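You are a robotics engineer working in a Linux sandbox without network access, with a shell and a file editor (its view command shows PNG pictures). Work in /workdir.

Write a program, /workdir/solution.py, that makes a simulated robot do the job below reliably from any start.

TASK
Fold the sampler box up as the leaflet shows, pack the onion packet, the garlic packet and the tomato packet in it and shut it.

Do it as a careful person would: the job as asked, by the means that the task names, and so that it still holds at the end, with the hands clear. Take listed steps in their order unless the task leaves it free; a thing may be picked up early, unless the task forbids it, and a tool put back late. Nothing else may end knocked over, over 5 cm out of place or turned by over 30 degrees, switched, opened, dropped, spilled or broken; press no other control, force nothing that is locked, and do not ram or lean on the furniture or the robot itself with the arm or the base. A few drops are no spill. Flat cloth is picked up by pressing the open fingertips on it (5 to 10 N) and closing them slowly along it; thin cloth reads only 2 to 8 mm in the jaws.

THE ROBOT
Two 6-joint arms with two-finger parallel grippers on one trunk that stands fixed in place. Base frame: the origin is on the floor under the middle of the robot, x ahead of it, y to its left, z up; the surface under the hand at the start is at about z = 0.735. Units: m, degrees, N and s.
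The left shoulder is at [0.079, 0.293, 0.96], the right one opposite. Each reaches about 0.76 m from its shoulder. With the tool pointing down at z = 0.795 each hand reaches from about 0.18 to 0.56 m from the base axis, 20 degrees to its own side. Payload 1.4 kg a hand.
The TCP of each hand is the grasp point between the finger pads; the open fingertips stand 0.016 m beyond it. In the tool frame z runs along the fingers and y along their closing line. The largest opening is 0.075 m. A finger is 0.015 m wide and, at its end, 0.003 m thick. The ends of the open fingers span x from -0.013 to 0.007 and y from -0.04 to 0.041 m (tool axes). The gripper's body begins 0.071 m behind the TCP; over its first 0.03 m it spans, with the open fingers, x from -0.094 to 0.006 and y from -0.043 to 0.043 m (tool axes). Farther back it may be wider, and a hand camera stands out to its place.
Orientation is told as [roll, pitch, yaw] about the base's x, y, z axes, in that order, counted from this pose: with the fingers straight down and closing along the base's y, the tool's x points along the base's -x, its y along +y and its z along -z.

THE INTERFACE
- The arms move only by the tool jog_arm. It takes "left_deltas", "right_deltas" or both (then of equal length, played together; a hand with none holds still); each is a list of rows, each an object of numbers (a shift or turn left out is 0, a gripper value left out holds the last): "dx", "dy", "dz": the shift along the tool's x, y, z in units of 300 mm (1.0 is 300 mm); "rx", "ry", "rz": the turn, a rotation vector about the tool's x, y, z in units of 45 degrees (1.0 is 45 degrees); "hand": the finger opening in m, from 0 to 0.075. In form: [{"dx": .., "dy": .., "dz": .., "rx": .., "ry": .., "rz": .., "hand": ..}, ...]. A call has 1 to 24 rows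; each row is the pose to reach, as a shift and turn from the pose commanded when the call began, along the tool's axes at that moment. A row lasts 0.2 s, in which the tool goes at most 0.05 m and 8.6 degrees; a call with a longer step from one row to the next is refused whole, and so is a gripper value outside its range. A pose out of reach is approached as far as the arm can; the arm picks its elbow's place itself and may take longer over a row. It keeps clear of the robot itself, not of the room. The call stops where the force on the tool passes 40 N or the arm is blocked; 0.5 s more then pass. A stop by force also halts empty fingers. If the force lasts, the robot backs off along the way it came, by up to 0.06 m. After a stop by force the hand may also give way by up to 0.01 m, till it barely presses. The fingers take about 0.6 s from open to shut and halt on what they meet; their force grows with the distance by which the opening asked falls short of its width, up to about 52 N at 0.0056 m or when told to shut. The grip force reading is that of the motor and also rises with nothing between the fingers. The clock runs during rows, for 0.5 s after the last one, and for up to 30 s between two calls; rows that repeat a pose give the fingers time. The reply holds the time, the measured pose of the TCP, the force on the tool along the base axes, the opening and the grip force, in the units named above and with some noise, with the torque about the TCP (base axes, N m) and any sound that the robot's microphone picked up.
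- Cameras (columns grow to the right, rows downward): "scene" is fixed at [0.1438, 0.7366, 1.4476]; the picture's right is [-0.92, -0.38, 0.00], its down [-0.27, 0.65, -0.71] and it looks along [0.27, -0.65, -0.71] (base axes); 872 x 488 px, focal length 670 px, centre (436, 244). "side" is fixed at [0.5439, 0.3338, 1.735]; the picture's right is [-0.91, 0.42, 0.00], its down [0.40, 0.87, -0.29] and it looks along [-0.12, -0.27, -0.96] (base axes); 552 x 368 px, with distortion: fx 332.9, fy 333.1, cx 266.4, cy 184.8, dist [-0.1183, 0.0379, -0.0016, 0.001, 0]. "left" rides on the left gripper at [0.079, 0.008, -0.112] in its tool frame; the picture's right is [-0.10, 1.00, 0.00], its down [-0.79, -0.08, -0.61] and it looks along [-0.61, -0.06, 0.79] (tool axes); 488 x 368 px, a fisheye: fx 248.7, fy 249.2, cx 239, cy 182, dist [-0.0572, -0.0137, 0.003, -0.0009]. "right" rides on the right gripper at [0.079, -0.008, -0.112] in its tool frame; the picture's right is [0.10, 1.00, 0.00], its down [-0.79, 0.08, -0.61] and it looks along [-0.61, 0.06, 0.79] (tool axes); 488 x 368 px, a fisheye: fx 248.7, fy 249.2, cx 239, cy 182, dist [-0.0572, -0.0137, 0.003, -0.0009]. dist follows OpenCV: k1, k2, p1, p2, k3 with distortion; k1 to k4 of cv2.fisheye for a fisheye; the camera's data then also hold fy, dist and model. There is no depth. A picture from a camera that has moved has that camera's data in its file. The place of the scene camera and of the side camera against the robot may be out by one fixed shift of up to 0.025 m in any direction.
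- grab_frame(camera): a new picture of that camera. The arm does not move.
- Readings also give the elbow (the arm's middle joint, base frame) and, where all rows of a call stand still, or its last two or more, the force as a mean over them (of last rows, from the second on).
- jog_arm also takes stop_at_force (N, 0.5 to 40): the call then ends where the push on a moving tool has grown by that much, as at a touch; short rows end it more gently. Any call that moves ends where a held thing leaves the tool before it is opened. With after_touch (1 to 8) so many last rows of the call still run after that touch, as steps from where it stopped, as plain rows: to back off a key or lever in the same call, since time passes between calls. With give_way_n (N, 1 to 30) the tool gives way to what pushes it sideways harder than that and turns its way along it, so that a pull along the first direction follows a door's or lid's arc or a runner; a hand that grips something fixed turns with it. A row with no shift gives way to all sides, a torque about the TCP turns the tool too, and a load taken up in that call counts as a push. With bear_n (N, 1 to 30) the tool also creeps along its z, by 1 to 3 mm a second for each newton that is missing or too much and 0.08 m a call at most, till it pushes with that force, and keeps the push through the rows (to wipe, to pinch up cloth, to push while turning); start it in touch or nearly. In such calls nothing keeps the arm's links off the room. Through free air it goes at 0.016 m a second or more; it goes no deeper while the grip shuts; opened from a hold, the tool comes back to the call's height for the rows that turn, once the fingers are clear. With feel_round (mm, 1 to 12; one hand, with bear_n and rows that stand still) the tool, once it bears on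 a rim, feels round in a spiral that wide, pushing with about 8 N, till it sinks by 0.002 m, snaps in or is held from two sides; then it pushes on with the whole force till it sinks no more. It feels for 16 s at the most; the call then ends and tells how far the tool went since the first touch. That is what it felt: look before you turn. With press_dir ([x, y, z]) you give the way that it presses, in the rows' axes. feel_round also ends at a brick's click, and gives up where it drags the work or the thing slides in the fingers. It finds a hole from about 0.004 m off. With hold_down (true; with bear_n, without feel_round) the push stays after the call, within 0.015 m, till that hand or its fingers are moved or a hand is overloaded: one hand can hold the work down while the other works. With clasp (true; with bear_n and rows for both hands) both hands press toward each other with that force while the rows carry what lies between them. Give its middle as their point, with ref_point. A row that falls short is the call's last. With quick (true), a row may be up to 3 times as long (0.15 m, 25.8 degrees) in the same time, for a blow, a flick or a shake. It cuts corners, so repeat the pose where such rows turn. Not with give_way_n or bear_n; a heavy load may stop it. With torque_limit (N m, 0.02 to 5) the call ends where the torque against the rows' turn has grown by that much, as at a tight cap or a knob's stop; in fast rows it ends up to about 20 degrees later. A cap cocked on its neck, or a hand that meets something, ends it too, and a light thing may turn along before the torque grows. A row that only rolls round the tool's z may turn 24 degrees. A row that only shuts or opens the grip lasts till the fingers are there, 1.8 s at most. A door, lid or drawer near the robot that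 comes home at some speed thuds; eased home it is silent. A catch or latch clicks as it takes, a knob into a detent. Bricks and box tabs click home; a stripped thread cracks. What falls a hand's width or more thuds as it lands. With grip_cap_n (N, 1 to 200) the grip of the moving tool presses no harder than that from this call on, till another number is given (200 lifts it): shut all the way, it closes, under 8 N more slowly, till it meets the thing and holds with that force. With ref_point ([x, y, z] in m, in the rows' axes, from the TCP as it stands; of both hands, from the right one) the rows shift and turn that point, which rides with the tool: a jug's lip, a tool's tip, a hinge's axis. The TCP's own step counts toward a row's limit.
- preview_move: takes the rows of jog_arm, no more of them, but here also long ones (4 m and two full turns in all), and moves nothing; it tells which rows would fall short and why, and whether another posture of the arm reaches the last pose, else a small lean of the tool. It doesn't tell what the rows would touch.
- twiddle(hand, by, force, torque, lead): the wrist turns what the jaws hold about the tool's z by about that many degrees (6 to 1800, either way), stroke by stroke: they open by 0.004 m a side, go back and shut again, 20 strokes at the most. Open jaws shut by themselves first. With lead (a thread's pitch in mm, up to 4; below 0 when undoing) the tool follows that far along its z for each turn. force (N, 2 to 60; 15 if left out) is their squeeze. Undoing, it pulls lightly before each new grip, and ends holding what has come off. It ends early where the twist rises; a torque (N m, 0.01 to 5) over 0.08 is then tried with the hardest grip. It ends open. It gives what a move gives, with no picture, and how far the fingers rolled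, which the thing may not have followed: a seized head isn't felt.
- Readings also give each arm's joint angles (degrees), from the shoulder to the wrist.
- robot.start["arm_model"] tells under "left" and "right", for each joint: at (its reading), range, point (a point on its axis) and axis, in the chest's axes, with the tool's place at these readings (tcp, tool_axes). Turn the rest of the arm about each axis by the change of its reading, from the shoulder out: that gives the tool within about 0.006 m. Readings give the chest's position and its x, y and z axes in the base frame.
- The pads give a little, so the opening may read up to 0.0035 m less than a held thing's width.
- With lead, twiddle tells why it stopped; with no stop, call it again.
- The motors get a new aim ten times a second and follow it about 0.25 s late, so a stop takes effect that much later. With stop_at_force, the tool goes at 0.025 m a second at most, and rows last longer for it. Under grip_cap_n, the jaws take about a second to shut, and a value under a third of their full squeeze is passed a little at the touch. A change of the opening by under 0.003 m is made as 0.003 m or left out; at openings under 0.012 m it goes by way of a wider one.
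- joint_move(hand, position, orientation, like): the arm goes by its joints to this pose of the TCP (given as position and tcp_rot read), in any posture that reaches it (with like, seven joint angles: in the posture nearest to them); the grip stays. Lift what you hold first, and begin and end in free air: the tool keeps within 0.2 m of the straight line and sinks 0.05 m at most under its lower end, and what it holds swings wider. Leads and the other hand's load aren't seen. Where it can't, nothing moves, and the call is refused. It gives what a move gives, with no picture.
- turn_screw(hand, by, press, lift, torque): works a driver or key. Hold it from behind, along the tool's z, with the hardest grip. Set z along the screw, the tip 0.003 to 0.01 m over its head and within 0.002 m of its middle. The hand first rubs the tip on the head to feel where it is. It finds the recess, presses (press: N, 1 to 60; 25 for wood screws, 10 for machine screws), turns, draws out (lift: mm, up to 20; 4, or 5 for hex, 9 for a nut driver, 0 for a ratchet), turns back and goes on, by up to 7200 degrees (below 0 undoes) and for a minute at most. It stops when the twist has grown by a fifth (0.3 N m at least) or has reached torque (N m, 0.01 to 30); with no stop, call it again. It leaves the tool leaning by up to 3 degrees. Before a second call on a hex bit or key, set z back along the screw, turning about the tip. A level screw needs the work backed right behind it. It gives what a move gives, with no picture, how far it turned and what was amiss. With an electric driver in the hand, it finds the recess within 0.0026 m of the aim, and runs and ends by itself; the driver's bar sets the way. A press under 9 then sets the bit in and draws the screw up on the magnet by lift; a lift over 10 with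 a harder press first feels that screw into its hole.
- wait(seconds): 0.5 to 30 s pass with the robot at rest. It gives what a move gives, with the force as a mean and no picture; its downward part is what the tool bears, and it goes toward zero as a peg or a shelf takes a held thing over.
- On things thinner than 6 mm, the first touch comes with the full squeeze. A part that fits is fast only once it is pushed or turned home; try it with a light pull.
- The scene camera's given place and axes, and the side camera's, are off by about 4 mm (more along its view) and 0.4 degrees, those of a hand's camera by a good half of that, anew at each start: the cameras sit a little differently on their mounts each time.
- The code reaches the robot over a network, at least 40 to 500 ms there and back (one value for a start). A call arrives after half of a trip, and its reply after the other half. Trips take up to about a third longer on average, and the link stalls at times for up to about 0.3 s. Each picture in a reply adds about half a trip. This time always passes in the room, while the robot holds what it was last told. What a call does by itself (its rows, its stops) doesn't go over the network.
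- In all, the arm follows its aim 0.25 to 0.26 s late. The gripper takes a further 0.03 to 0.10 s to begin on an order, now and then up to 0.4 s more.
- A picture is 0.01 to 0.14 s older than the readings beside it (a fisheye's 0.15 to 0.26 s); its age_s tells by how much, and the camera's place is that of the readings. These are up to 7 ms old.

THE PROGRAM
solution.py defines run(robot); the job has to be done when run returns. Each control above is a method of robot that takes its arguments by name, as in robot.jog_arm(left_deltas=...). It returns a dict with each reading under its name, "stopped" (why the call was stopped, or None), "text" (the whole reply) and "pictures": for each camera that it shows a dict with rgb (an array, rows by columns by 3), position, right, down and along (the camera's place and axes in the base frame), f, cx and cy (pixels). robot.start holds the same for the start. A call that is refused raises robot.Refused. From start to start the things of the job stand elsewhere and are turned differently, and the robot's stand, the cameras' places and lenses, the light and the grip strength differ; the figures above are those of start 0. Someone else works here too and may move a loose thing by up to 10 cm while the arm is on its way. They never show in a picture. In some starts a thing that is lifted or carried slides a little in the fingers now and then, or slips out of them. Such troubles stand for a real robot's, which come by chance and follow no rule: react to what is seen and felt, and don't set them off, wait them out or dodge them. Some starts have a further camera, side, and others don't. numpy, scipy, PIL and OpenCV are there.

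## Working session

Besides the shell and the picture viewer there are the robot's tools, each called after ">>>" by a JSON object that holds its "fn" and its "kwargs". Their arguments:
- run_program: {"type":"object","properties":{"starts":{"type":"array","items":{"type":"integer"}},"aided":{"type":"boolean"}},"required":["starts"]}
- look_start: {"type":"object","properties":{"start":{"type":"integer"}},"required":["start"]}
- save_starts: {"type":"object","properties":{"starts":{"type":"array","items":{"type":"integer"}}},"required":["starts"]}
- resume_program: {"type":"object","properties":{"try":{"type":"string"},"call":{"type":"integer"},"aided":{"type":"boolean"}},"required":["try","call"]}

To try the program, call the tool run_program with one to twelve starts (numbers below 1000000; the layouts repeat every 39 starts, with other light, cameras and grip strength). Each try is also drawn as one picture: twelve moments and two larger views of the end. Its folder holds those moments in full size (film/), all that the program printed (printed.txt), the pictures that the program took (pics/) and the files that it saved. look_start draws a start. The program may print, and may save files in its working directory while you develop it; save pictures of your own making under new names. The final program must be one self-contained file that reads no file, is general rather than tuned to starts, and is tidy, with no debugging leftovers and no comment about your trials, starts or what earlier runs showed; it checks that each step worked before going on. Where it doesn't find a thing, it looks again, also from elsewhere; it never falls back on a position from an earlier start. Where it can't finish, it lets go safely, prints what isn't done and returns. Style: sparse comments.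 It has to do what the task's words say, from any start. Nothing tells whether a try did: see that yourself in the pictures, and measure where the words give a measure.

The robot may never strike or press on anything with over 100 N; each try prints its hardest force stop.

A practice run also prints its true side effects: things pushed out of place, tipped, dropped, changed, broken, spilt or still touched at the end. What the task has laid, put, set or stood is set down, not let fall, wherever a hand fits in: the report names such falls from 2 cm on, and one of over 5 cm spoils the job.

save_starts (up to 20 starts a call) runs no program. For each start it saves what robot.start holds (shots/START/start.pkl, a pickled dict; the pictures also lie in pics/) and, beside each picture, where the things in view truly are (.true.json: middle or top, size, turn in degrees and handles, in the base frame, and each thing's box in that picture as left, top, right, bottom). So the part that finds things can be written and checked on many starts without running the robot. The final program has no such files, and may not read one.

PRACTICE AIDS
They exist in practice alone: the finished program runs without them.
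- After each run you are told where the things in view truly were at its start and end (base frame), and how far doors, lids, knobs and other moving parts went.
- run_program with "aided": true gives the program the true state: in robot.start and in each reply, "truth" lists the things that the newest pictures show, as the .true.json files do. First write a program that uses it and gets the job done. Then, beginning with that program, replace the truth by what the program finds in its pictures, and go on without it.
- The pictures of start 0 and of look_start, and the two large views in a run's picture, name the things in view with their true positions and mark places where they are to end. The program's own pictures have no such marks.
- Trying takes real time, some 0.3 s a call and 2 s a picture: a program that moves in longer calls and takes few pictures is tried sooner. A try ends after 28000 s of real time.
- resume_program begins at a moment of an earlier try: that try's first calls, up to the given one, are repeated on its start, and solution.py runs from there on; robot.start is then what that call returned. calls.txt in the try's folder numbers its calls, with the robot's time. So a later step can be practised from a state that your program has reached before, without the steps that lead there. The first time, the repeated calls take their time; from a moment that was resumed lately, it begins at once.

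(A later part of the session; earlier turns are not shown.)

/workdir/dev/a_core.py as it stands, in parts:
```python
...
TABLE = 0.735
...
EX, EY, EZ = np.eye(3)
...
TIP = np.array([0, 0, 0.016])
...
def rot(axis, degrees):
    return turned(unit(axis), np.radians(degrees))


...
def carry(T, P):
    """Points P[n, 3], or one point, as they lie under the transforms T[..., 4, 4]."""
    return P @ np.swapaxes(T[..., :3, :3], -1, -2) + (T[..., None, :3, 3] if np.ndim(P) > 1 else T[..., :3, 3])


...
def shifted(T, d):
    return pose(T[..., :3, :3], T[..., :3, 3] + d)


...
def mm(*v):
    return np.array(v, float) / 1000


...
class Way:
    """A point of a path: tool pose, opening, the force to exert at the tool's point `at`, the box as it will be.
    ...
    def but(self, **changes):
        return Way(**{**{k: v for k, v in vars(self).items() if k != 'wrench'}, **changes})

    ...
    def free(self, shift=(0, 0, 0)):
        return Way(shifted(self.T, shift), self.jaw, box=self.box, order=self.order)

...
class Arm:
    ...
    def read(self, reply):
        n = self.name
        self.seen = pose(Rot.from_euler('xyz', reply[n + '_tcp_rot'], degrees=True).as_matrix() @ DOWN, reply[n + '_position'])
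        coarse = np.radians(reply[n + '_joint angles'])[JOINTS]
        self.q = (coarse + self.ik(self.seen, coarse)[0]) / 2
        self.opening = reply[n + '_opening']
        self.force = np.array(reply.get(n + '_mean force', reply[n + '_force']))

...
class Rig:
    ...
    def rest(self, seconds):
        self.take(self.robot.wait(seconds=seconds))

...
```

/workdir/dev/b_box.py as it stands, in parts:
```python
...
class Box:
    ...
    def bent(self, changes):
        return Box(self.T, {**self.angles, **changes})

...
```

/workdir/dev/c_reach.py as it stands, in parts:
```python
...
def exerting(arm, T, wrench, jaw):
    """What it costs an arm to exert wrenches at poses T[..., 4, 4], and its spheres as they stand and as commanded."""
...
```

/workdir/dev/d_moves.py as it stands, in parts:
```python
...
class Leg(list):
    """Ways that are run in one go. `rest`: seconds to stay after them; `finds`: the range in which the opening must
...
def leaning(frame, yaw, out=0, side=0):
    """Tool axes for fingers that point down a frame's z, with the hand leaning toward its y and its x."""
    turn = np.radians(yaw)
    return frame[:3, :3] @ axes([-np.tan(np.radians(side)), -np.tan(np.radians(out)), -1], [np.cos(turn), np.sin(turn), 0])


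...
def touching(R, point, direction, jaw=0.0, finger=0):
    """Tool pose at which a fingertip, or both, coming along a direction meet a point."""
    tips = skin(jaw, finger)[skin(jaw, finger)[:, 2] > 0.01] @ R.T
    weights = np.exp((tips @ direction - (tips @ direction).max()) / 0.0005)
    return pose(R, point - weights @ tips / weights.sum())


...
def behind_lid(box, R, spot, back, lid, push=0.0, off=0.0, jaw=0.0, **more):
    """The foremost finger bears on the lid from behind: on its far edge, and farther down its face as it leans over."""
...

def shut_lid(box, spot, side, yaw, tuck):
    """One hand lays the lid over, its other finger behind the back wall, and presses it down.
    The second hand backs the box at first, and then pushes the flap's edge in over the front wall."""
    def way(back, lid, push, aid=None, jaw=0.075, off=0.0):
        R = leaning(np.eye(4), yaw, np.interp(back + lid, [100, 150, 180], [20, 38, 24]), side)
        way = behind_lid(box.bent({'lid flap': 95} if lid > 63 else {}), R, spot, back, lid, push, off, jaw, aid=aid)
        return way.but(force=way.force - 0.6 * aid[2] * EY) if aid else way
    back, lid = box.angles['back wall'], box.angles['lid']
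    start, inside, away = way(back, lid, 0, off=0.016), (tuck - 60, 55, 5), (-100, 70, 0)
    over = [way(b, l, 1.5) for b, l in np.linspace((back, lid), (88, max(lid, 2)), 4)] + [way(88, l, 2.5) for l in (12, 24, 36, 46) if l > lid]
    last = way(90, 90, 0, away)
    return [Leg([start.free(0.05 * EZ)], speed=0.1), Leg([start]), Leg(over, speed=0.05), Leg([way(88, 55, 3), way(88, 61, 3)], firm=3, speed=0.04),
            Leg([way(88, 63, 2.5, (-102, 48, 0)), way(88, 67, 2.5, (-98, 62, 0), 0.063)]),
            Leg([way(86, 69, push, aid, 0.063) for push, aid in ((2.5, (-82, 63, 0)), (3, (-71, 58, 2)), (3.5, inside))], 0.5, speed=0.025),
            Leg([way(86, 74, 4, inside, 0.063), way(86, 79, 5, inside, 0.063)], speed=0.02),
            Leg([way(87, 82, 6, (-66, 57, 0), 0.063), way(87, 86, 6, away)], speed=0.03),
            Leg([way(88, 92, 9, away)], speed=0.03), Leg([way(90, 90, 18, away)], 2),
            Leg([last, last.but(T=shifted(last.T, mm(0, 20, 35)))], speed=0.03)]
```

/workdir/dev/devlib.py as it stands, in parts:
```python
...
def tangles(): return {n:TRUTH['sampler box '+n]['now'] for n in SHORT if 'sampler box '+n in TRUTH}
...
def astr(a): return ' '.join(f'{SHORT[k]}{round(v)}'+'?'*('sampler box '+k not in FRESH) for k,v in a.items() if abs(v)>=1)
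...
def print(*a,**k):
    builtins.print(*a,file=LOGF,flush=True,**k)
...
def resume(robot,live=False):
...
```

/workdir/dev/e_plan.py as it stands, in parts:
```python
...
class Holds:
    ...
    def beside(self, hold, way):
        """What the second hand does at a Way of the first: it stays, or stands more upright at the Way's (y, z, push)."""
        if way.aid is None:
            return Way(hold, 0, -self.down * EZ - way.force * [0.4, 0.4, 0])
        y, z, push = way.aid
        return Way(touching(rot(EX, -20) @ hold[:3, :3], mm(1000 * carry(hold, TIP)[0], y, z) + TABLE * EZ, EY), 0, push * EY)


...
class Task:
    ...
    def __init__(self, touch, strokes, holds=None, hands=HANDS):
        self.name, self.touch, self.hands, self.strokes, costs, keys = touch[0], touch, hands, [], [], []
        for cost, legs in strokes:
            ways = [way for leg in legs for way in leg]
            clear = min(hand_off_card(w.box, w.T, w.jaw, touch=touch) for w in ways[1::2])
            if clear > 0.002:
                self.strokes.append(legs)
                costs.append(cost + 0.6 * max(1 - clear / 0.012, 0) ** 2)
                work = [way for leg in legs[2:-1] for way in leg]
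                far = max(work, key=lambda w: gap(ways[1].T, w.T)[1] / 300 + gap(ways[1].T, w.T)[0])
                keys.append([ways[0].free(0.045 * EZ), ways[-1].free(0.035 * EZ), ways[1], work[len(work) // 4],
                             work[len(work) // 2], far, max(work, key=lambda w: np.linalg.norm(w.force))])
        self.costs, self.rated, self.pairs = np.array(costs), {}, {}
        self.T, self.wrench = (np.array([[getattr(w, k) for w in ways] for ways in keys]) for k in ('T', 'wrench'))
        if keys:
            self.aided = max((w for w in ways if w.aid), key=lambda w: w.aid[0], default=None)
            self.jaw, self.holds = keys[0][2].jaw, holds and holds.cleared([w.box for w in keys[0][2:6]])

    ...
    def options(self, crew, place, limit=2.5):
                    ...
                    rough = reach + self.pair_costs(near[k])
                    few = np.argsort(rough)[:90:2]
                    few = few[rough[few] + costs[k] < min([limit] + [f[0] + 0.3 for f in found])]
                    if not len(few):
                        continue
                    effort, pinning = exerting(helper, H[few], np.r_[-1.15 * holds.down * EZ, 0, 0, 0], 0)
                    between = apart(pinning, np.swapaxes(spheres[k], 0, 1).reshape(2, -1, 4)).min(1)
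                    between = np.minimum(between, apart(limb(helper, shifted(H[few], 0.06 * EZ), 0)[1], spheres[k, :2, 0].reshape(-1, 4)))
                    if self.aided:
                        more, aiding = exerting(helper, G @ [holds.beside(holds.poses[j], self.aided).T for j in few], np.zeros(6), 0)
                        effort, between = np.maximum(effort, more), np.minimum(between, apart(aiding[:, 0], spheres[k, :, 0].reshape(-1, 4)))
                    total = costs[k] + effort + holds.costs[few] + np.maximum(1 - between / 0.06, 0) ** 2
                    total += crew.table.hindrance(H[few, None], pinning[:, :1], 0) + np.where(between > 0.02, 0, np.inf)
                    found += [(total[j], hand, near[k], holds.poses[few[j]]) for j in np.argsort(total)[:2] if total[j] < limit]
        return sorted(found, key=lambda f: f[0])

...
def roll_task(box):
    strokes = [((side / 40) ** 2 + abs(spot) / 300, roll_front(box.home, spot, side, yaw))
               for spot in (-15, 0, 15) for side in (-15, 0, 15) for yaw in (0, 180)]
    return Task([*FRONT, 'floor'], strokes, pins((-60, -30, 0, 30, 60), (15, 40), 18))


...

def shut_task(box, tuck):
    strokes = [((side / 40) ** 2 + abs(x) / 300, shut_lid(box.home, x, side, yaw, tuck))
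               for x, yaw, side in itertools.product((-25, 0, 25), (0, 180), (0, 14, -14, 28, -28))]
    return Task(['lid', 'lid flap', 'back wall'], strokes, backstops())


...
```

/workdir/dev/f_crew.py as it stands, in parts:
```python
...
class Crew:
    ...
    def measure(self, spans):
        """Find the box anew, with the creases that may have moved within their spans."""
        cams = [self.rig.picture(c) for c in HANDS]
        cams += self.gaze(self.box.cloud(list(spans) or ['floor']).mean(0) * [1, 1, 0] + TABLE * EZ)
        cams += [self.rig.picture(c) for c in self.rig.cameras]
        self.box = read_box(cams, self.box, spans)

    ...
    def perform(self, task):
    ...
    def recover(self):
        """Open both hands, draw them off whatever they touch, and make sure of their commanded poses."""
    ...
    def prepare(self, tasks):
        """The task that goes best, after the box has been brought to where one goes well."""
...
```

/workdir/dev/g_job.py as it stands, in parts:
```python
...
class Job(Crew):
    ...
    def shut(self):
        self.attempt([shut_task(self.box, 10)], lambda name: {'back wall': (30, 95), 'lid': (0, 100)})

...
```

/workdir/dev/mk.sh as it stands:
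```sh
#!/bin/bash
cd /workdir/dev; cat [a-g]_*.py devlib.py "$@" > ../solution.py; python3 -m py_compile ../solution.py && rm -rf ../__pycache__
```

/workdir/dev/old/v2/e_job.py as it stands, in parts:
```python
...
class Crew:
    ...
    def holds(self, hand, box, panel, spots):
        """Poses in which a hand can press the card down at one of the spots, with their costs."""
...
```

```bash
cd /workdir/dev; python3 tl.py ../runs/064_start0 1560 1604 B,L,P,LW,RW -12,4; echo; ls ../runs/062_start11; cut -c1-170 ../runs/062_start11/log.txt
```

```text
1562.5 395,129,736 34 0 B39? L-0 LW92 RW94 P62 | l 4,262,159 j74.5 g0 e2,1,-1 F1,-2,3 | r -13,-76,95 j0.0 g0 e5,1,3 F-4,-1,2
1564.3 395,129,736 34 0 B39? L-0 LW92 RW94 P62 | l -1,263,114 j74.5 g0 e-1,1,-1 F0,-1,2 | r -23,-75,45 j0.0 g0 e-1,1,0 F0,-1,3
1566.1 395,130,736 34 0 B39? L-0 LW92 RW94 P62 | l -1,262,113 j74.5 g0 e-1,1,-2 F0,0,2 | r -21,-75,41 j0.0 g0 e2,1,9 F-1,-1,4
1567.9 395,130,736 34 0 B39? L-0 LW92 RW94 P62 | l 1,262,65 j74.5 g0 e1,1,0 F0,0,2 | r -21,-75,41 j0.0 g0 e2,2,9 F-1,-2,5
1573.3 394,131,736 34 0 B91 L16 LW92 RW94 P63 | l -2,81,121 j74.5 g0 e4,22,43 F0,2,3 | r -20,-74,42 j0.0 g0 e2,3,9 F-2,0,4
1575.3 394,131,736 34 0 B90 L42 LW91 RW94 P63 | l -5,57,81 j74.7 g0 e1,-2,2 F0,0,5 | r -20,-73,43 j0.0 g0 e2,5,10 F-4,0,5
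1576.9 394,131,736 34 0 B90 L58 LW91 RW94 P63 | l -5,49,59 j74.9 g1 e1,-3,1 F0,-1,5 | r -20,-73,43 j0.0 g0 e3,5,10 F3,-2,5
1579.0 396,129,736 34 0 B90 L61 LW91 RW94 P63 | l -6,48,58 j65.2 g0 e1,0,1 F-4,3,3 | r -21,-103,55 j0.0 g0 e0,-2,-5 F0,-1,-3
1582.6 396,126,736 32 0 B90 L57 LW91 RW94? P116 | l -7,49,61 j62.1 g0 e0,-3,5 F2,4,6 | r -17,-46,50 j0.0 g0 e0,6,-3 F-7,-4,-1
1583.6 396,126,736 32 0 B90 L57 LW91 RW94? P116 | l -7,48,61 j62.1 g0 e0,-3,5 F2,3,6 | r -17,-46,50 j0.0 g0 e0,6,-3 F-8,-5,0
1585.2 400,123,736 29 0 B90 L57 LW91 RW94? P121 | l -9,49,61 j61.9 g0 e3,-4,12 F-4,10,11 | r -17,-42,49 j0.0 g0 e-1,6,-3 F-7,-6,-2
1588.4 401,122,736 29 0 B90 L81 LW91 RW94? P63 | l -7,57,40 j75.1 g0 e5,-1,-1 F-3,1,6 | r -12,-97,62 j0.0 g0 e0,-1,-5 F0,0,-3
1589.6 401,122,736 29 0 B90 L84 LW91 RW94? P45 | l -8,57,37 j75.1 g0 e4,0,1 F-3,2,10 | r -13,-97,62 j0.0 g0 e-1,0,-5 F-1,0,-4
1590.8 401,122,736 29 0 B90 L86 LW91 RW94? P32 | l -8,59,34 j75.1 g0 e4,3,-1 F-2,3,17 | r -13,-97,63 j0.0 g0 e-1,0,-5 F-1,0,-3
1593.5 401,122,736 29 0 B90 L86 LW91 RW94? P28 | l -8,59,34 j75.1 g0 e4,3,-2 F-2,3,17 | r -13,-97,63 j0.0 g0 e0,-1,-4 F-1,1,-3
1596.9 401,121,736 29 0 B80 L61 LW91 RW94 P49 | l -13,76,70 j75.1 g0 e0,-1,-1 F3,-3,-3 | r -12,-96,64 j0.0 g0 e0,-1,-4 F0,1,-3
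1598.5 402,120,736 27 0 B66 L58 LW91 RW94 P49 | l -16,78,104 j75.1 g0 e0,1,-2 F0,-1,-4 | r -7,-95,126 j0.0 g0 e2,-1,-1 F-1,0,-3
1603.6 401,120,736 28 0 B52 L50 LW91 RW94 P49 | l -27,156,144 j75.1 g0 e1,1,0 F2,0,-3 | r -152,38,145 j75.1 g0 e-1,-1,0 F1,0,3

calls.txt
film
film.png
log.pkl
log.txt
pics
printed.txt
solution.py
> lid left z 23,-33,-91 x -97,-8,-21 hold 3,-78,30 err 1,4,0 t 1038.7 cpu 0.2
   jaw 75.0/75.0 e -1,0,0 F 1,0,2 x 0,0,0 lag 10 LF90
   jaw 75.0/75.0 e -4,-6,3 F 0,1,4 x 0,0,0 lag 14 LF90 B91 L46
   jaw 75.0/75.0 e -5,-7,2 F -4,-3,4 x 0,0,0 lag 13 LF90 B91 L62
   jaw 63.5/63.0 e -5,-2,-2 F 4,4,-1 x 0,0,0 lag 2 LF90 B91 L67 aid e 0,1,-2 box 2,-7,0 0
   jaw 63.3/63.0 e -5,-3,0 F 0,4,2 x 0,0,0 lag 6 LF90 B90 L64 P118 aid e 1,3,3 box 2,-7,0 0
   jaw 63.3/63.0 e -5,-1,8 F 4,9,8 x 0,0,0 lag 16 LF90 B91 L66 P116 aid e 1,1,1 box 2,-7,0 0
   jaw 73.2/75.0 e -6,-2,-6 F 1,0,5 x 0,0,0 lag 23 LB89 LF90 B87 L93 LW88 P87 aid e 3,3,-3 box 1,-13,0 0
   jaw 73.5/75.0 e -6,-2,-2 F 5,2,6 x 0,0,0 lag 26 LB90 LF90 B88 L95 LW88 P85 aid e 3,3,-3 box 1,-13,0 0
   jaw 73.5/75.0 e -7,1,-3 F 4,2,15 x 0,0,0 lag 54 LB90 LF90 B88 L95 LW88 P84 aid e 3,2,-3 box 1,-13,0 0
   jaw 73.0/75.0 e 1,0,-1 F 0,0,-3 x 0,0,0 lag 12 LB89 LF90 B88 L95 LW88 P84 aid e 3,2,-3 box 1,-13,0 0
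  = LS90? RS89? LB89 RB89 LF90 F89 T90 I89 B88 L95 LW88 RW88 P84 | 367,107,736,-14,0
end LS90 RS89? LB89 RB89 LF90 F89? T90 I89? B88 L95 LW88 RW88 P84 | 367,107,736,-14,0
end LS90 RS89? LB89 RB89 LF90 F89? T90 I89? B88 L95 LW88 RW88 P84 | 367,107,736,-14,0
```

```bash
cd /workdir/dev; python3 - <<'E'
s=open('d_moves.py').read()
a=s.index("def shut_lid(")
s=s[:a]+'''def shut_lid(box, spot, side, yaw):
    """One hand lays the lid over, its other finger behind the back wall, and in the end presses it down.
    The second hand backs the box at first; then it bears on the flap and leads it in behind the front wall."""
    def way(back, lid, push, aid=None, jaw=0.075, off=0.0):
        R = leaning(np.eye(4), yaw, np.interp(back + lid, [100, 140, 160, 180], [20, 42, 36, 24]), side)
        way = behind_lid(box.bent({'lid flap': 95} if lid > 63 else {}), R, spot, back, lid, push, off, jaw, aid=aid)
        return way.but(force=way.force - 0.85 * aid[2][1] * EY) if aid else way

    def at(y, z):
        return mm(0, y, z) + TABLE * EZ, EY, np.zeros(3)

    def on_flap(lid, flap, push, off=0.0):
        F = box.bent({'back wall': 88, 'lid': lid, 'lid flap': flap}).frames['lid flap']
        return carry(F, mm(0, 266, -1.5 - off)), F[:3, 2], push * F[:3, 2] + min(push / 4, 2) * F[:3, 1]
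    back, lid, flap = (box.angles[name] for name in ('back wall', 'lid', 'lid flap'))
    start, inside, away = way(back, lid, 0, off=0.016), on_flap(78, 104, 9), at(-100, 72)
    over = [way(b, l, 1.5) for b, l in np.linspace((back, lid), (88, max(lid, 2)), 4)] + [way(88, l, 2.5) for l in (12, 24, 36, 46) if l > lid]
    last = way(90, 90, 0, away)

    def holding(*aids):
        return [way(88, 58, 2.5, aid, 0.066) for aid in aids]
    return [Leg([start.free(0.05 * EZ)], speed=0.1), Leg([start]), Leg(over, speed=0.05), Leg([way(88, 58, 3)], firm=3, speed=0.04),
            Leg(holding(at(-104, 50), at(-108, 122), on_flap(49, flap, 0, 6)), speed=0.1),
            Leg(holding(on_flap(51, flap, 0), on_flap(58, flap + 8, 2), on_flap(63, 82, 4.5)), speed=0.03),
            Leg(holding(on_flap(66, 97, 8), on_flap(68, 110, 10)), 0.5, speed=0.02),
            Leg(holding(on_flap(73, 108, 10), inside), 0.5, speed=0.02),
            Leg([way(88, 70, 1, inside, 0.064), way(88, 80, 5, inside, 0.063)], speed=0.03),
            Leg([way(88, 82, 6, at(-68, 58), 0.063), way(88, 86, 6, away)], speed=0.03),
            Leg([way(88, 92, 9, away)], speed=0.03), Leg([way(90, 90, 18, away)], 2),
            Leg([last, last.but(T=shifted(last.T, mm(0, 20, 35)))], speed=0.03)]
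'''
open('d_moves.py','w').write(s)
s=open('e_plan.py').read()
s=s.replace('''or stands more upright at the Way's (y, z, push)."""''','''or touches the Way's (point, direction, force)."""''')
s=s.replace('''        y, z, push = way.aid
        return Way(touching(rot(EX, -20) @ hold[:3, :3], mm(1000 * carry(hold, TIP)[0], y, z) + TABLE * EZ, EY), 0, push * EY)''','''        point, direction, force = way.aid
        return Way(touching(hold[:3, :3], point + EX * carry(hold, TIP)[0], direction), 0, force)''')
s=s.replace("self.aided = max((w for w in ways if w.aid), key=lambda w: w.aid[0], default=None)","aided = [w for w in ways if w.aid]\n            self.aided = aided and [max(aided, key=lambda w: w.aid[0][2]), max(aided, key=lambda w: w.aid[2][1])]")
s=s.replace('''                    if self.aided:
                        more, aiding = exerting(helper, G @ [holds.beside(holds.poses[j], self.aided).T for j in few], np.zeros(6), 0)''','''                    for way in self.aided:
                        more, aiding = exerting(helper, G @ [holds.beside(holds.poses[j], way).T for j in few], np.r_[G[:3, :3] @ way.aid[2], 0, 0, 0], 0)''')
s=s.replace("def shut_task(box, tuck):","def shut_task(box):").replace("side, yaw, tuck))","side, yaw))")
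open('e_plan.py','w').write(s)
s=open('g_job.py').read()
s=s.replace("shut_task(self.box, 10)","shut_task(self.box)")
open('g_job.py','w').write(s)
E
python3 thaw.py 064_start0 1556.2 064_start0 1603.6
cat > x1.py <<'E'
def main(robot):
    crew=resume(robot);VERBOSE[0]=1
    try: crew.perform(crew.prepare([shut_task(crew.box)]))
    except Trouble as e: crew.snag=e;crew.recover()
    crew.measure({});crew.rig.rest(10);print(astr(tangles()))
E
./mk.sh x1.py st.py
```

```text
064_start0 call ['1005'] t 1556.2
064_start0 call ['1029'] t 1603.6
```

```bash
cd /workdir/dev; wc -l *.py; cat a_core.py
```

```text
   420 a_core.py
   294 b_box.py
    99 c_reach.py
    96 c_table.py
   280 d_moves.py
   104 devlib.py
    42 dry.py
   255 e_plan.py
   254 f_crew.py
   123 g_job.py
    18 lay.py
    13 lays.py
     2 m0.py
     7 mont.py
    27 off.py
     7 off2.py
     5 pk.py
     1 s11_a.py
     1 s11_back.py
     1 s11_bears.py
     1 s11_click.py
     1 s11_ears.py
     1 s11_flap.py
     1 s11_inner.py
     1 s11_lift.py
     1 s11_pack.py
     1 s11_roll.py
     1 s11_sides.py
     1 s11_survey.py
     1 s11_wings.py
     1 s4_sides.py
     1 s4_survey.py
     1 st.py
    17 sv.py
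    10 t10.py
     6 t11.py
    17 t12.py
    16 t13.py
    15 t14.py
    16 t15.py
     4 t16.py
     9 t17.py
    13 t18.py
     9 t5.py
    13 t7.py
     9 t8.py
    23 t9.py
    24 thaw.py
    14 tl.py
     5 x1.py
     6 x3.py
    25 x4.py
     6 x5.py
    23 x6.py
    15 x7.py
    38 x8.py
     9 x9.py
    22 x_roll.py
  2426 total
"""Fold the sampler box, pack the three packets in it and shut it."""
import contextlib
import heapq
import itertools
from functools import lru_cache

import numpy as np
import cv2
from scipy.ndimage import map_coordinates
from scipy.spatial.transform import Rotation as Rot

TABLE = 0.735
HANDS = ('left', 'right')
DOWN = np.diag([-1.0, 1.0, -1.0])
JOINTS = [0, 1, 3, 4, 5, 6]
EX, EY, EZ = np.eye(3)
STIFFNESS = np.array([80.0, 80, 80, 10, 10, 10])
LAG = np.radians([[-0.27, -1.05, -1.1, -0.75, -0.65, -0.6], [0.27, 1.05, 0.7, 0.7, 0.65, 0.65]])
TIP = np.array([0, 0, 0.016])


class Trouble(Exception):
    pass


# ---------------------------------------------------------------- geometry

def unit(v):
    v = np.asarray(v, float)
    return v / (np.linalg.norm(v, axis=-1, keepdims=True) + 1e-12)


def skew(v):
    return np.array([[0, -v[2], v[1]], [v[2], 0, -v[0]], [-v[1], v[0], 0.0]])


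def turned(axis, radians):
    k, a = skew(axis), np.asarray(radians)[..., None, None]
    return np.eye(3) + np.sin(a) * k + (1 - np.cos(a)) * (k @ k)


def expm(w):
    a = np.sqrt(w[0] ** 2 + w[1] ** 2 + w[2] ** 2) + 1e-15
    return turned(w / a, a)


def logm(R):
    v = np.array([R[2, 1] - R[1, 2], R[0, 2] - R[2, 0], R[1, 0] - R[0, 1]]) / 2
    s, c = np.linalg.norm(v), (np.trace(R) - 1) / 2
    if c < -0.99:
        return Rot.from_matrix(R).as_rotvec()
    return v if s < 1e-9 else v * np.arctan2(s, c) / s


def rot(axis, degrees):
    return turned(unit(axis), np.radians(degrees))


def pose(R=np.eye(3), p=(0, 0, 0)):
    T = np.zeros(np.broadcast_shapes(R.shape[:-2], np.shape(p)[:-1]) + (4, 4))
    T[..., :3, :3], T[..., :3, 3], T[..., 3, 3] = R, p, 1
    return T


def planar(place):
    """The transforms for places (x, y, yaw) on the table."""
    x, y, yaw = np.moveaxis(np.asarray(place, float), -1, 0)
    return pose(turned(EZ, np.radians(yaw)), np.stack([x, y, 0 * x], -1))


def inv(T):
    return pose(T[:3, :3].T, -T[:3, :3].T @ T[:3, 3])


def carry(T, P):
    """Points P[n, 3], or one point, as they lie under the transforms T[..., 4, 4]."""
    return P @ np.swapaxes(T[..., :3, :3], -1, -2) + (T[..., None, :3, 3] if np.ndim(P) > 1 else T[..., :3, 3])


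def about(point, axis, degrees):
    R = rot(axis, degrees)
    return pose(R, point - R @ point)


def shifted(T, d):
    return pose(T[..., :3, :3], T[..., :3, 3] + d)


def blend(A, B, s):
    return pose(expm(s * logm(B[:3, :3] @ A[:3, :3].T)) @ A[:3, :3], A[:3, 3] + s * (B[:3, 3] - A[:3, 3]))


def gap(A, B):
    return np.linalg.norm(A[:3, 3] - B[:3, 3]), np.degrees(np.linalg.norm(logm(A[:3, :3].T @ B[:3, :3])))


def wrap(degrees):
    return (degrees + 180) % 360 - 180


def mm(*v):
    return np.array(v, float) / 1000


def axes(along, side):
    """Tool axes with the fingers pointing along `along` and tool x as near to `side` as may be."""
    z = unit(along)
    x = unit(np.asarray(side, float) - z * np.dot(side, z))
    return np.column_stack([x, np.cross(z, x), z])


# ---------------------------------------------------------------- arms

class Way:
    """A point of a path: tool pose, opening, the force to exert at the tool's point `at`, the box as it will be.
    `order` is the opening to ask for where the jaws are to squeeze; `aid` tells the other hand's part (see Holds)."""

    def __init__(self, T, jaw=0.0, force=(0, 0, 0), box=None, at=TIP, speed=None, torque=0, order=None, aid=None):
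        self.T, self.jaw, self.force, self.box, self.at, self.speed = T, jaw, np.array(force, float), box, at, speed
        self.torque, self.order, self.aid = np.zeros(3) + torque, order, aid
        self.wrench = np.r_[force, np.cross(T[:3, :3] @ at, force) + torque]

    @property
    def grip(self):
        return self.jaw if self.order is None else self.order

    def but(self, **changes):
        return Way(**{**{k: v for k, v in vars(self).items() if k != 'wrench'}, **changes})

    def moved(self, G):
        return self.but(T=G @ self.T, force=G[:3, :3] @ self.force, torque=G[:3, :3] @ self.torque)

    def free(self, shift=(0, 0, 0)):
        return Way(shifted(self.T, shift), self.jaw, box=self.box, order=self.order)

    def back(self, distance):
        return self.free(distance * unit(EZ - self.T[:3, 2]))


class Arm:
    """Kinematics of one arm, its commanded pose and what is known of its errors."""

    def __init__(self, name, start):
        model, chest = start['arm_model'][name], np.array(start['chest position'])
        self.name = name
        self.at = np.radians(model['at'])[JOINTS]
        self.limits = np.radians(model['range'])[JOINTS]
        self.points = np.array(model['point'])[JOINTS] + chest
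        self.axes = unit(np.array(model['axis'])[JOINTS])
        self.home = pose(Rot.from_matrix(np.array(model['tool_axes']).T).as_matrix(), np.array(model['tcp']) + chest)
        self.offset, self.seat = np.zeros(6), np.eye(4)
        self.lag = LAG.copy()
        self.read(start)
        self.let_go()

    def read(self, reply):
        n = self.name
        self.seen = pose(Rot.from_euler('xyz', reply[n + '_tcp_rot'], degrees=True).as_matrix() @ DOWN, reply[n + '_position'])
        coarse = np.radians(reply[n + '_joint angles'])[JOINTS]
        self.q = (coarse + self.ik(self.seen, coarse)[0]) / 2
        self.opening = reply[n + '_opening']
        self.force = np.array(reply.get(n + '_mean force', reply[n + '_force']))

    def fk(self, q, jacobian=False):
        R, t, A, P = np.broadcast_to(np.eye(3), q.shape[:-1] + (3, 3)), 0, [], []
        for axis, point, turn in zip(self.axes, self.points, np.moveaxis(q - self.at, -1, 0)):
            A.append(R @ axis)
            P.append(R @ point + t)
            R = R @ turned(axis, turn)
            t = P[-1] - R @ point
        T = pose(R, t) @ self.home
        if not jacobian:
            return T
        A, D = np.stack(A, -1), T[..., :3, 3:] - np.stack(P, -1)
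        return T, np.concatenate([np.cross(A, D, axis=-2), A], -2)

    def ik(self, T, q):
        for _ in range(40):
            now, J = self.fk(q, True)
            e = np.r_[T[:3, 3] - now[:3, 3], logm(T[:3, :3] @ now[:3, :3].T)]
            if np.abs(e).max() < 2e-5:
                return q, True
            step = np.linalg.solve(J.T @ J + 1e-5 * np.eye(6), J.T @ e)
            q = q + step * min(1, 0.4 / np.abs(step).max())
        return q, False

    def joints_for(self, T, q):
        q, ok = self.ik(T, q + self.offset)
        return q - self.offset, ok

    def reaching(self, T, q):
        """Joint angles within their limits that put the tool at a pose or close by."""
        q, ok = self.joints_for(T, q)
        within = np.clip(q, self.limits[:, 0] + 0.02, self.limits[:, 1] - 0.02)
        if not ok or np.abs(within - q).max() > 0.12:
            raise Trouble('the %s arm cannot reach %s' % (self.name, np.round(T[:3, 3], 3)))
        return within

    @property
    def tool(self):
        return self.fk(self.q + self.offset)

    @property
    def goal(self):
        return self.fk(self.q_goal + self.offset)

    def lead(self, way):
        return np.where(way > 0, self.lag[1], -self.lag[0]) * way

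    def learn(self):
        """At rest in free air, each joint's error shows how it lags here in the direction it last went."""
        self.lag = np.clip(self.lag + (np.outer([-1, 1], self.way) > 0.9) * (self.q_goal - self.q), LAG - 0.02, LAG + 0.02)

    def row(self, T):
        D = inv(self.cmd) @ T
        return dict(zip(('dx', 'dy', 'dz', 'rx', 'ry', 'rz'), np.r_[D[:3, 3] / 0.3, logm(D[:3, :3]) * 4 / np.pi].tolist()))

    def let_go(self):
        """After a call that was cut short the command is about where the arm stands."""
        self.cmd, self.q_cmd, self.q_goal, self.synced = self.seen, self.q, self.q, False
        self.way, self.wrench, self.jaw = np.zeros(6), np.zeros(6), self.opening

    def bearable(self, q, wrench):
        """How far the joints yield to a load, and the share of it at which the arm does not yet count as blocked."""
        J = self.fk(q, True)[1]
        yielding = (J * wrench[..., None]).sum(-2) / STIFFNESS
        share = 1 / np.maximum(1, np.linalg.norm((J[..., :3, :] * yielding[..., None, :]).sum(-1), axis=-1) / 0.095)
        return yielding * share[..., None], share

    def sag(self, q, wrench):
        return self.bearable(q, wrench)[0] if wrench.any() else 0


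class Rig:
    """Moves both arms along paths, leading each joint by the lag that its friction causes."""

    def __init__(self, robot):
        self.robot = robot
        self.arms = {h: Arm(h, robot.start) for h in HANDS}
        self.cameras = [c for c in ('scene', 'side') if c in robot.start['pictures']]
        self.places, self.clicks = {}, 0

    def take(self, reply):
        self.reply = reply
        self.clicks += sum(line.count('click') for line in reply['text'].splitlines() if 'heard' in line)
        for arm in self.arms.values():
            arm.read(reply)
        return reply

    def jump(self, hand, T):
        """An absolute move, after which the commanded pose is known again."""
        arm = self.arms[hand]
        q, _ = arm.joints_for(T, arm.q)
        cmd = arm.fk(q)
        angles = Rot.from_matrix(cmd[:3, :3] @ DOWN).as_euler('xyz', degrees=True)
        self.take(self.robot.joint_move(hand=hand, position=cmd[:3, 3].tolist(), orientation=angles.tolist()))
        arm.cmd, arm.q_cmd, arm.q_goal, arm.wrench, arm.synced = cmd, q, q, np.zeros(6), True
        arm.way = np.clip((q - arm.q) / arm.lag[1], -1, 1)

    def send(self, rows, **options):
        """rows: for each hand a list of (joint command, opening)."""
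        count = max(len(r) for r in rows.values())
        rows = {h: r + [r[-1]] * (count - len(r)) for h, r in rows.items()}
        last = {h: (self.arms[h].q_cmd, self.arms[h].cmd) for h in rows}
        steps = {h: [] for h in rows}
        for i in range(count):
            gaps = [gap(last[h][1], self.arms[h].fk(rows[h][i][0])) for h in rows]
            n = int(max(max(d / 0.045, a / 7.8) for d, a in gaps)) + 1
            for h in rows:
                q0, (q1, jaw) = last[h][0], rows[h][i]
                for k in range(1, n + 1):
                    q = q0 + (q1 - q0) * k / n
                    steps[h].append((q, self.arms[h].fk(q), jaw))
                last[h] = steps[h][-1][:2]
        for i in range(0, len(steps[next(iter(rows))]), 24):
            call = {}
            for h in rows:
                arm, call[h + '_deltas'] = self.arms[h], []
                for q, T, jaw in steps[h][i:i + 24]:
                    row = arm.row(T)
                    if abs(jaw - arm.jaw) > 1e-6:
                        row['hand'] = arm.jaw = float(np.clip(jaw, 0, 0.075))
                    call[h + '_deltas'].append(row)
                arm.q_cmd, arm.cmd = q, T
            reply = self.take(self.robot.jog_arm(**call, **options))
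            amiss = reply['stopped'] or next((line for line in reply['text'].splitlines() if 'out of reach' in line), None)
            if amiss:
                for h in rows:
                    self.arms[h].let_go()
                raise Trouble(amiss)

    def move(self, speed=0.12, turn=35, squeeze=None, closing=0.08, **paths):
        """Follow equally long lists of Ways, with one hand or both."""
        last = {h: Way(self.arms[h].goal, self.arms[h].jaw, self.arms[h].wrench[:3]) for h in paths}
        for h in paths:
            last[h].wrench = self.arms[h].wrench
        q, steps = {h: self.arms[h].q_goal for h in paths}, {h: [] for h in paths}
        for ways in zip(*paths.values()):
            ways, seconds = dict(zip(paths, ways)), 0.1
            for h, way in ways.items():
                d, a = gap(last[h].T, way.T)
                d += np.linalg.norm(way.force - last[h].force) / 500
                seconds = max(seconds, d / (way.speed or speed), a / turn, abs(way.grip - last[h].grip) / closing)
            n = int(seconds * 5 + 0.99)
            for h, way in ways.items():
                arm, old = self.arms[h], last[h]
                for s in np.arange(1, n + 1) / n:
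                    q[h] = arm.reaching(blend(old.T, way.T, s), q[h])
                    steps[h].append((q[h], old.grip + (way.grip - old.grip) * s, old.wrench + (way.wrench - old.wrench) * s))
            last = ways
        self.follow(steps, **({'grip_cap_n': squeeze} if squeeze else {}))

    def allowed(self, **paths):
        """Whether the robot would go through these Ways without falling short."""
        call = {}
        for h, ways in paths.items():
            arm, q, call[h + '_deltas'] = self.arms[h], self.arms[h].q_goal, []
            for way in ways[:24]:
                q, _ = arm.joints_for(way.T, q)
                call[h + '_deltas'].append(arm.row(arm.fk(q + arm.sag(q, 1.15 * way.wrench))))
        return 'would fall short' not in self.robot.preview_move(**call)['text']

    def follow(self, steps, **options):
        """steps: for each hand a list of (joint angles, opening, wrench to exert)."""
        rows = {}
        for h in steps:
            arm, rows[h] = self.arms[h], []
            for q, jaw, wrench in steps[h]:
                arm.way = np.clip(arm.way + (q - arm.q_goal) / np.radians(0.12), -1, 1)
                rows[h].append((q + arm.lead(arm.way) + arm.sag(q, wrench), jaw))
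                arm.q_goal, arm.wrench = q, wrench
            rows[h].append(rows[h][-1])
        self.send(rows, **options)

    def grip(self, hand, opening, **options):
        self.send({hand: [(self.arms[hand].q_cmd, opening)] * 2}, **options)

    def rest(self, seconds):
        self.take(self.robot.wait(seconds=seconds))

    def picture(self, camera):
        cam = Camera(self.robot.grab_frame(camera=camera)['pictures'][camera], self.arms.get(camera))
        cam.T = self.places.get(camera, cam.T)
        cam.links = np.vstack([limb(arm, arm.tool, 0)[1][:7] for arm in self.arms.values() if arm is not cam.arm])
        return cam


# ---------------------------------------------------------------- cameras

class Camera:
    def __init__(self, shot, arm=None):
        self.rgb, self.arm = shot['rgb'], arm
        self.lens = {k: shot.get(k) for k in ('f', 'fy', 'cx', 'cy', 'dist', 'model')}
        R = Rot.from_matrix(np.column_stack([shot['right'], shot['down'], shot['along']])).as_matrix()
        self.T = pose(R, shot['position'])
        if arm is not None:
            self.mount = arm.seat @ inv(arm.seen) @ self.T
            self.q, self.T = arm.q, arm.tool @ self.mount
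        self.filtered, self.links = None, []

    def pivot(self):
        return self.T[:3, 3] if self.arm is None else (self.T @ inv(self.mount))[:3, 3]

    def inside(self, u):
        height, width = self.rgb.shape[:2]
        ok = (u[..., 0] > 4) & (u[..., 0] < width - 5) & (u[..., 1] > 4) & (u[..., 1] < height - 5)
        if self.lens['model'] == 'fisheye':
            ok &= np.hypot(u[..., 0] - self.lens['cx'], u[..., 1] - self.lens['cy']) < 0.93 * self.lens['f']
        return ok

    def layers(self):
        """Log pictures of red over blue and of brightness; also finds the table's tint and what counts as dark."""
        if self.filtered is None:
            self.logs = logs = np.log(cv2.GaussianBlur(self.rgb.astype(np.float32), (0, 0), 0.7) + 4)
            self.filtered = warm, light = logs[..., 0] - logs[..., 2], logs.mean(-1)
            u = self.project(np.mgrid[0.3:0.75:0.01, -0.35:0.6:0.01, TABLE:TABLE + 0.5].reshape(3, -1).T)
            col, row = u[self.inside(u)].astype(int).T
            if len(col) < 50:
                row, col = np.mgrid[50:300:10, 100:400:10].reshape(2, -1)
            self.dark = np.percentile(light[row, col], 75) - 0.95
            lit = light[row, col] > self.dark + 0.3
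            self.neutral = np.percentile(warm[row, col][lit], 15) + 0.02
            self.grey = np.median(logs[row, col][lit & (warm[row, col] < self.neutral + 0.1)], 0)
            for *centre, radius in self.links:
                depth = (centre - self.T[:3, 3]) @ self.T[:3, 2]
                if depth > 0.1:
                    cv2.circle(light, tuple(map(int, self.project(centre))), int(1.1 * self.lens['f'] * radius / depth), 0, -1)
        return self.filtered

    def sample(self, P, *layers):
        """Where a grid of points is in plain view, and what the layers have there."""
        u = self.project(P).astype(np.float32)
        light, *values = (cv2.remap(layer, u[..., 0], u[..., 1], cv2.INTER_LINEAR) for layer in (self.layers()[1], *layers))
        return [self.inside(u) & (light > self.dark), *values]

    def inks(self):
        """How red, green and blue each pixel is; grey and card count as none of them."""
        self.layers()
        red, green, blue = np.moveaxis(self.logs - self.grey, -1, 0)
        hue = (red - green) - 0.7 * np.maximum(green - blue, 0)
        return np.clip(np.dstack([hue - 0.14, np.minimum(-hue - 0.14, green - blue), np.minimum(blue - red, blue - green) - 0.1]) / 0.12, 0, 1)

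    def project(self, P):
        x, y, z = np.moveaxis((np.asarray(P) - self.T[:3, 3]) @ self.T[:3, :3], -1, 0)
        lens = self.lens
        if lens['model'] == 'fisheye':
            r = np.hypot(x, y) + 1e-12
            t, k = np.minimum(np.arctan2(r, z), 1.5), lens['dist']
            t2 = t * t
            g = t * (1 + t2 * (k[0] + t2 * (k[1] + t2 * (k[2] + t2 * k[3])))) / r
            u, v = x * g, y * g
        else:
            z = np.maximum(z, 0.01)
            u, v = np.clip(x / z, -1.5, 1.5), np.clip(y / z, -1.5, 1.5)
            if lens['dist'] is not None:
                k1, k2, p1, p2, k3 = lens['dist']
                r2 = u * u + v * v
                g = 1 + r2 * (k1 + r2 * (k2 + r2 * k3))
                u, v = u * g + 2 * p1 * u * v + p2 * (r2 + 2 * u * u), v * g + p1 * (r2 + 2 * v * v) + 2 * p2 * u * v
        return np.stack([lens['f'] * u + lens['cx'], (lens['fy'] or lens['f']) * v + lens['cy']], -1)
```

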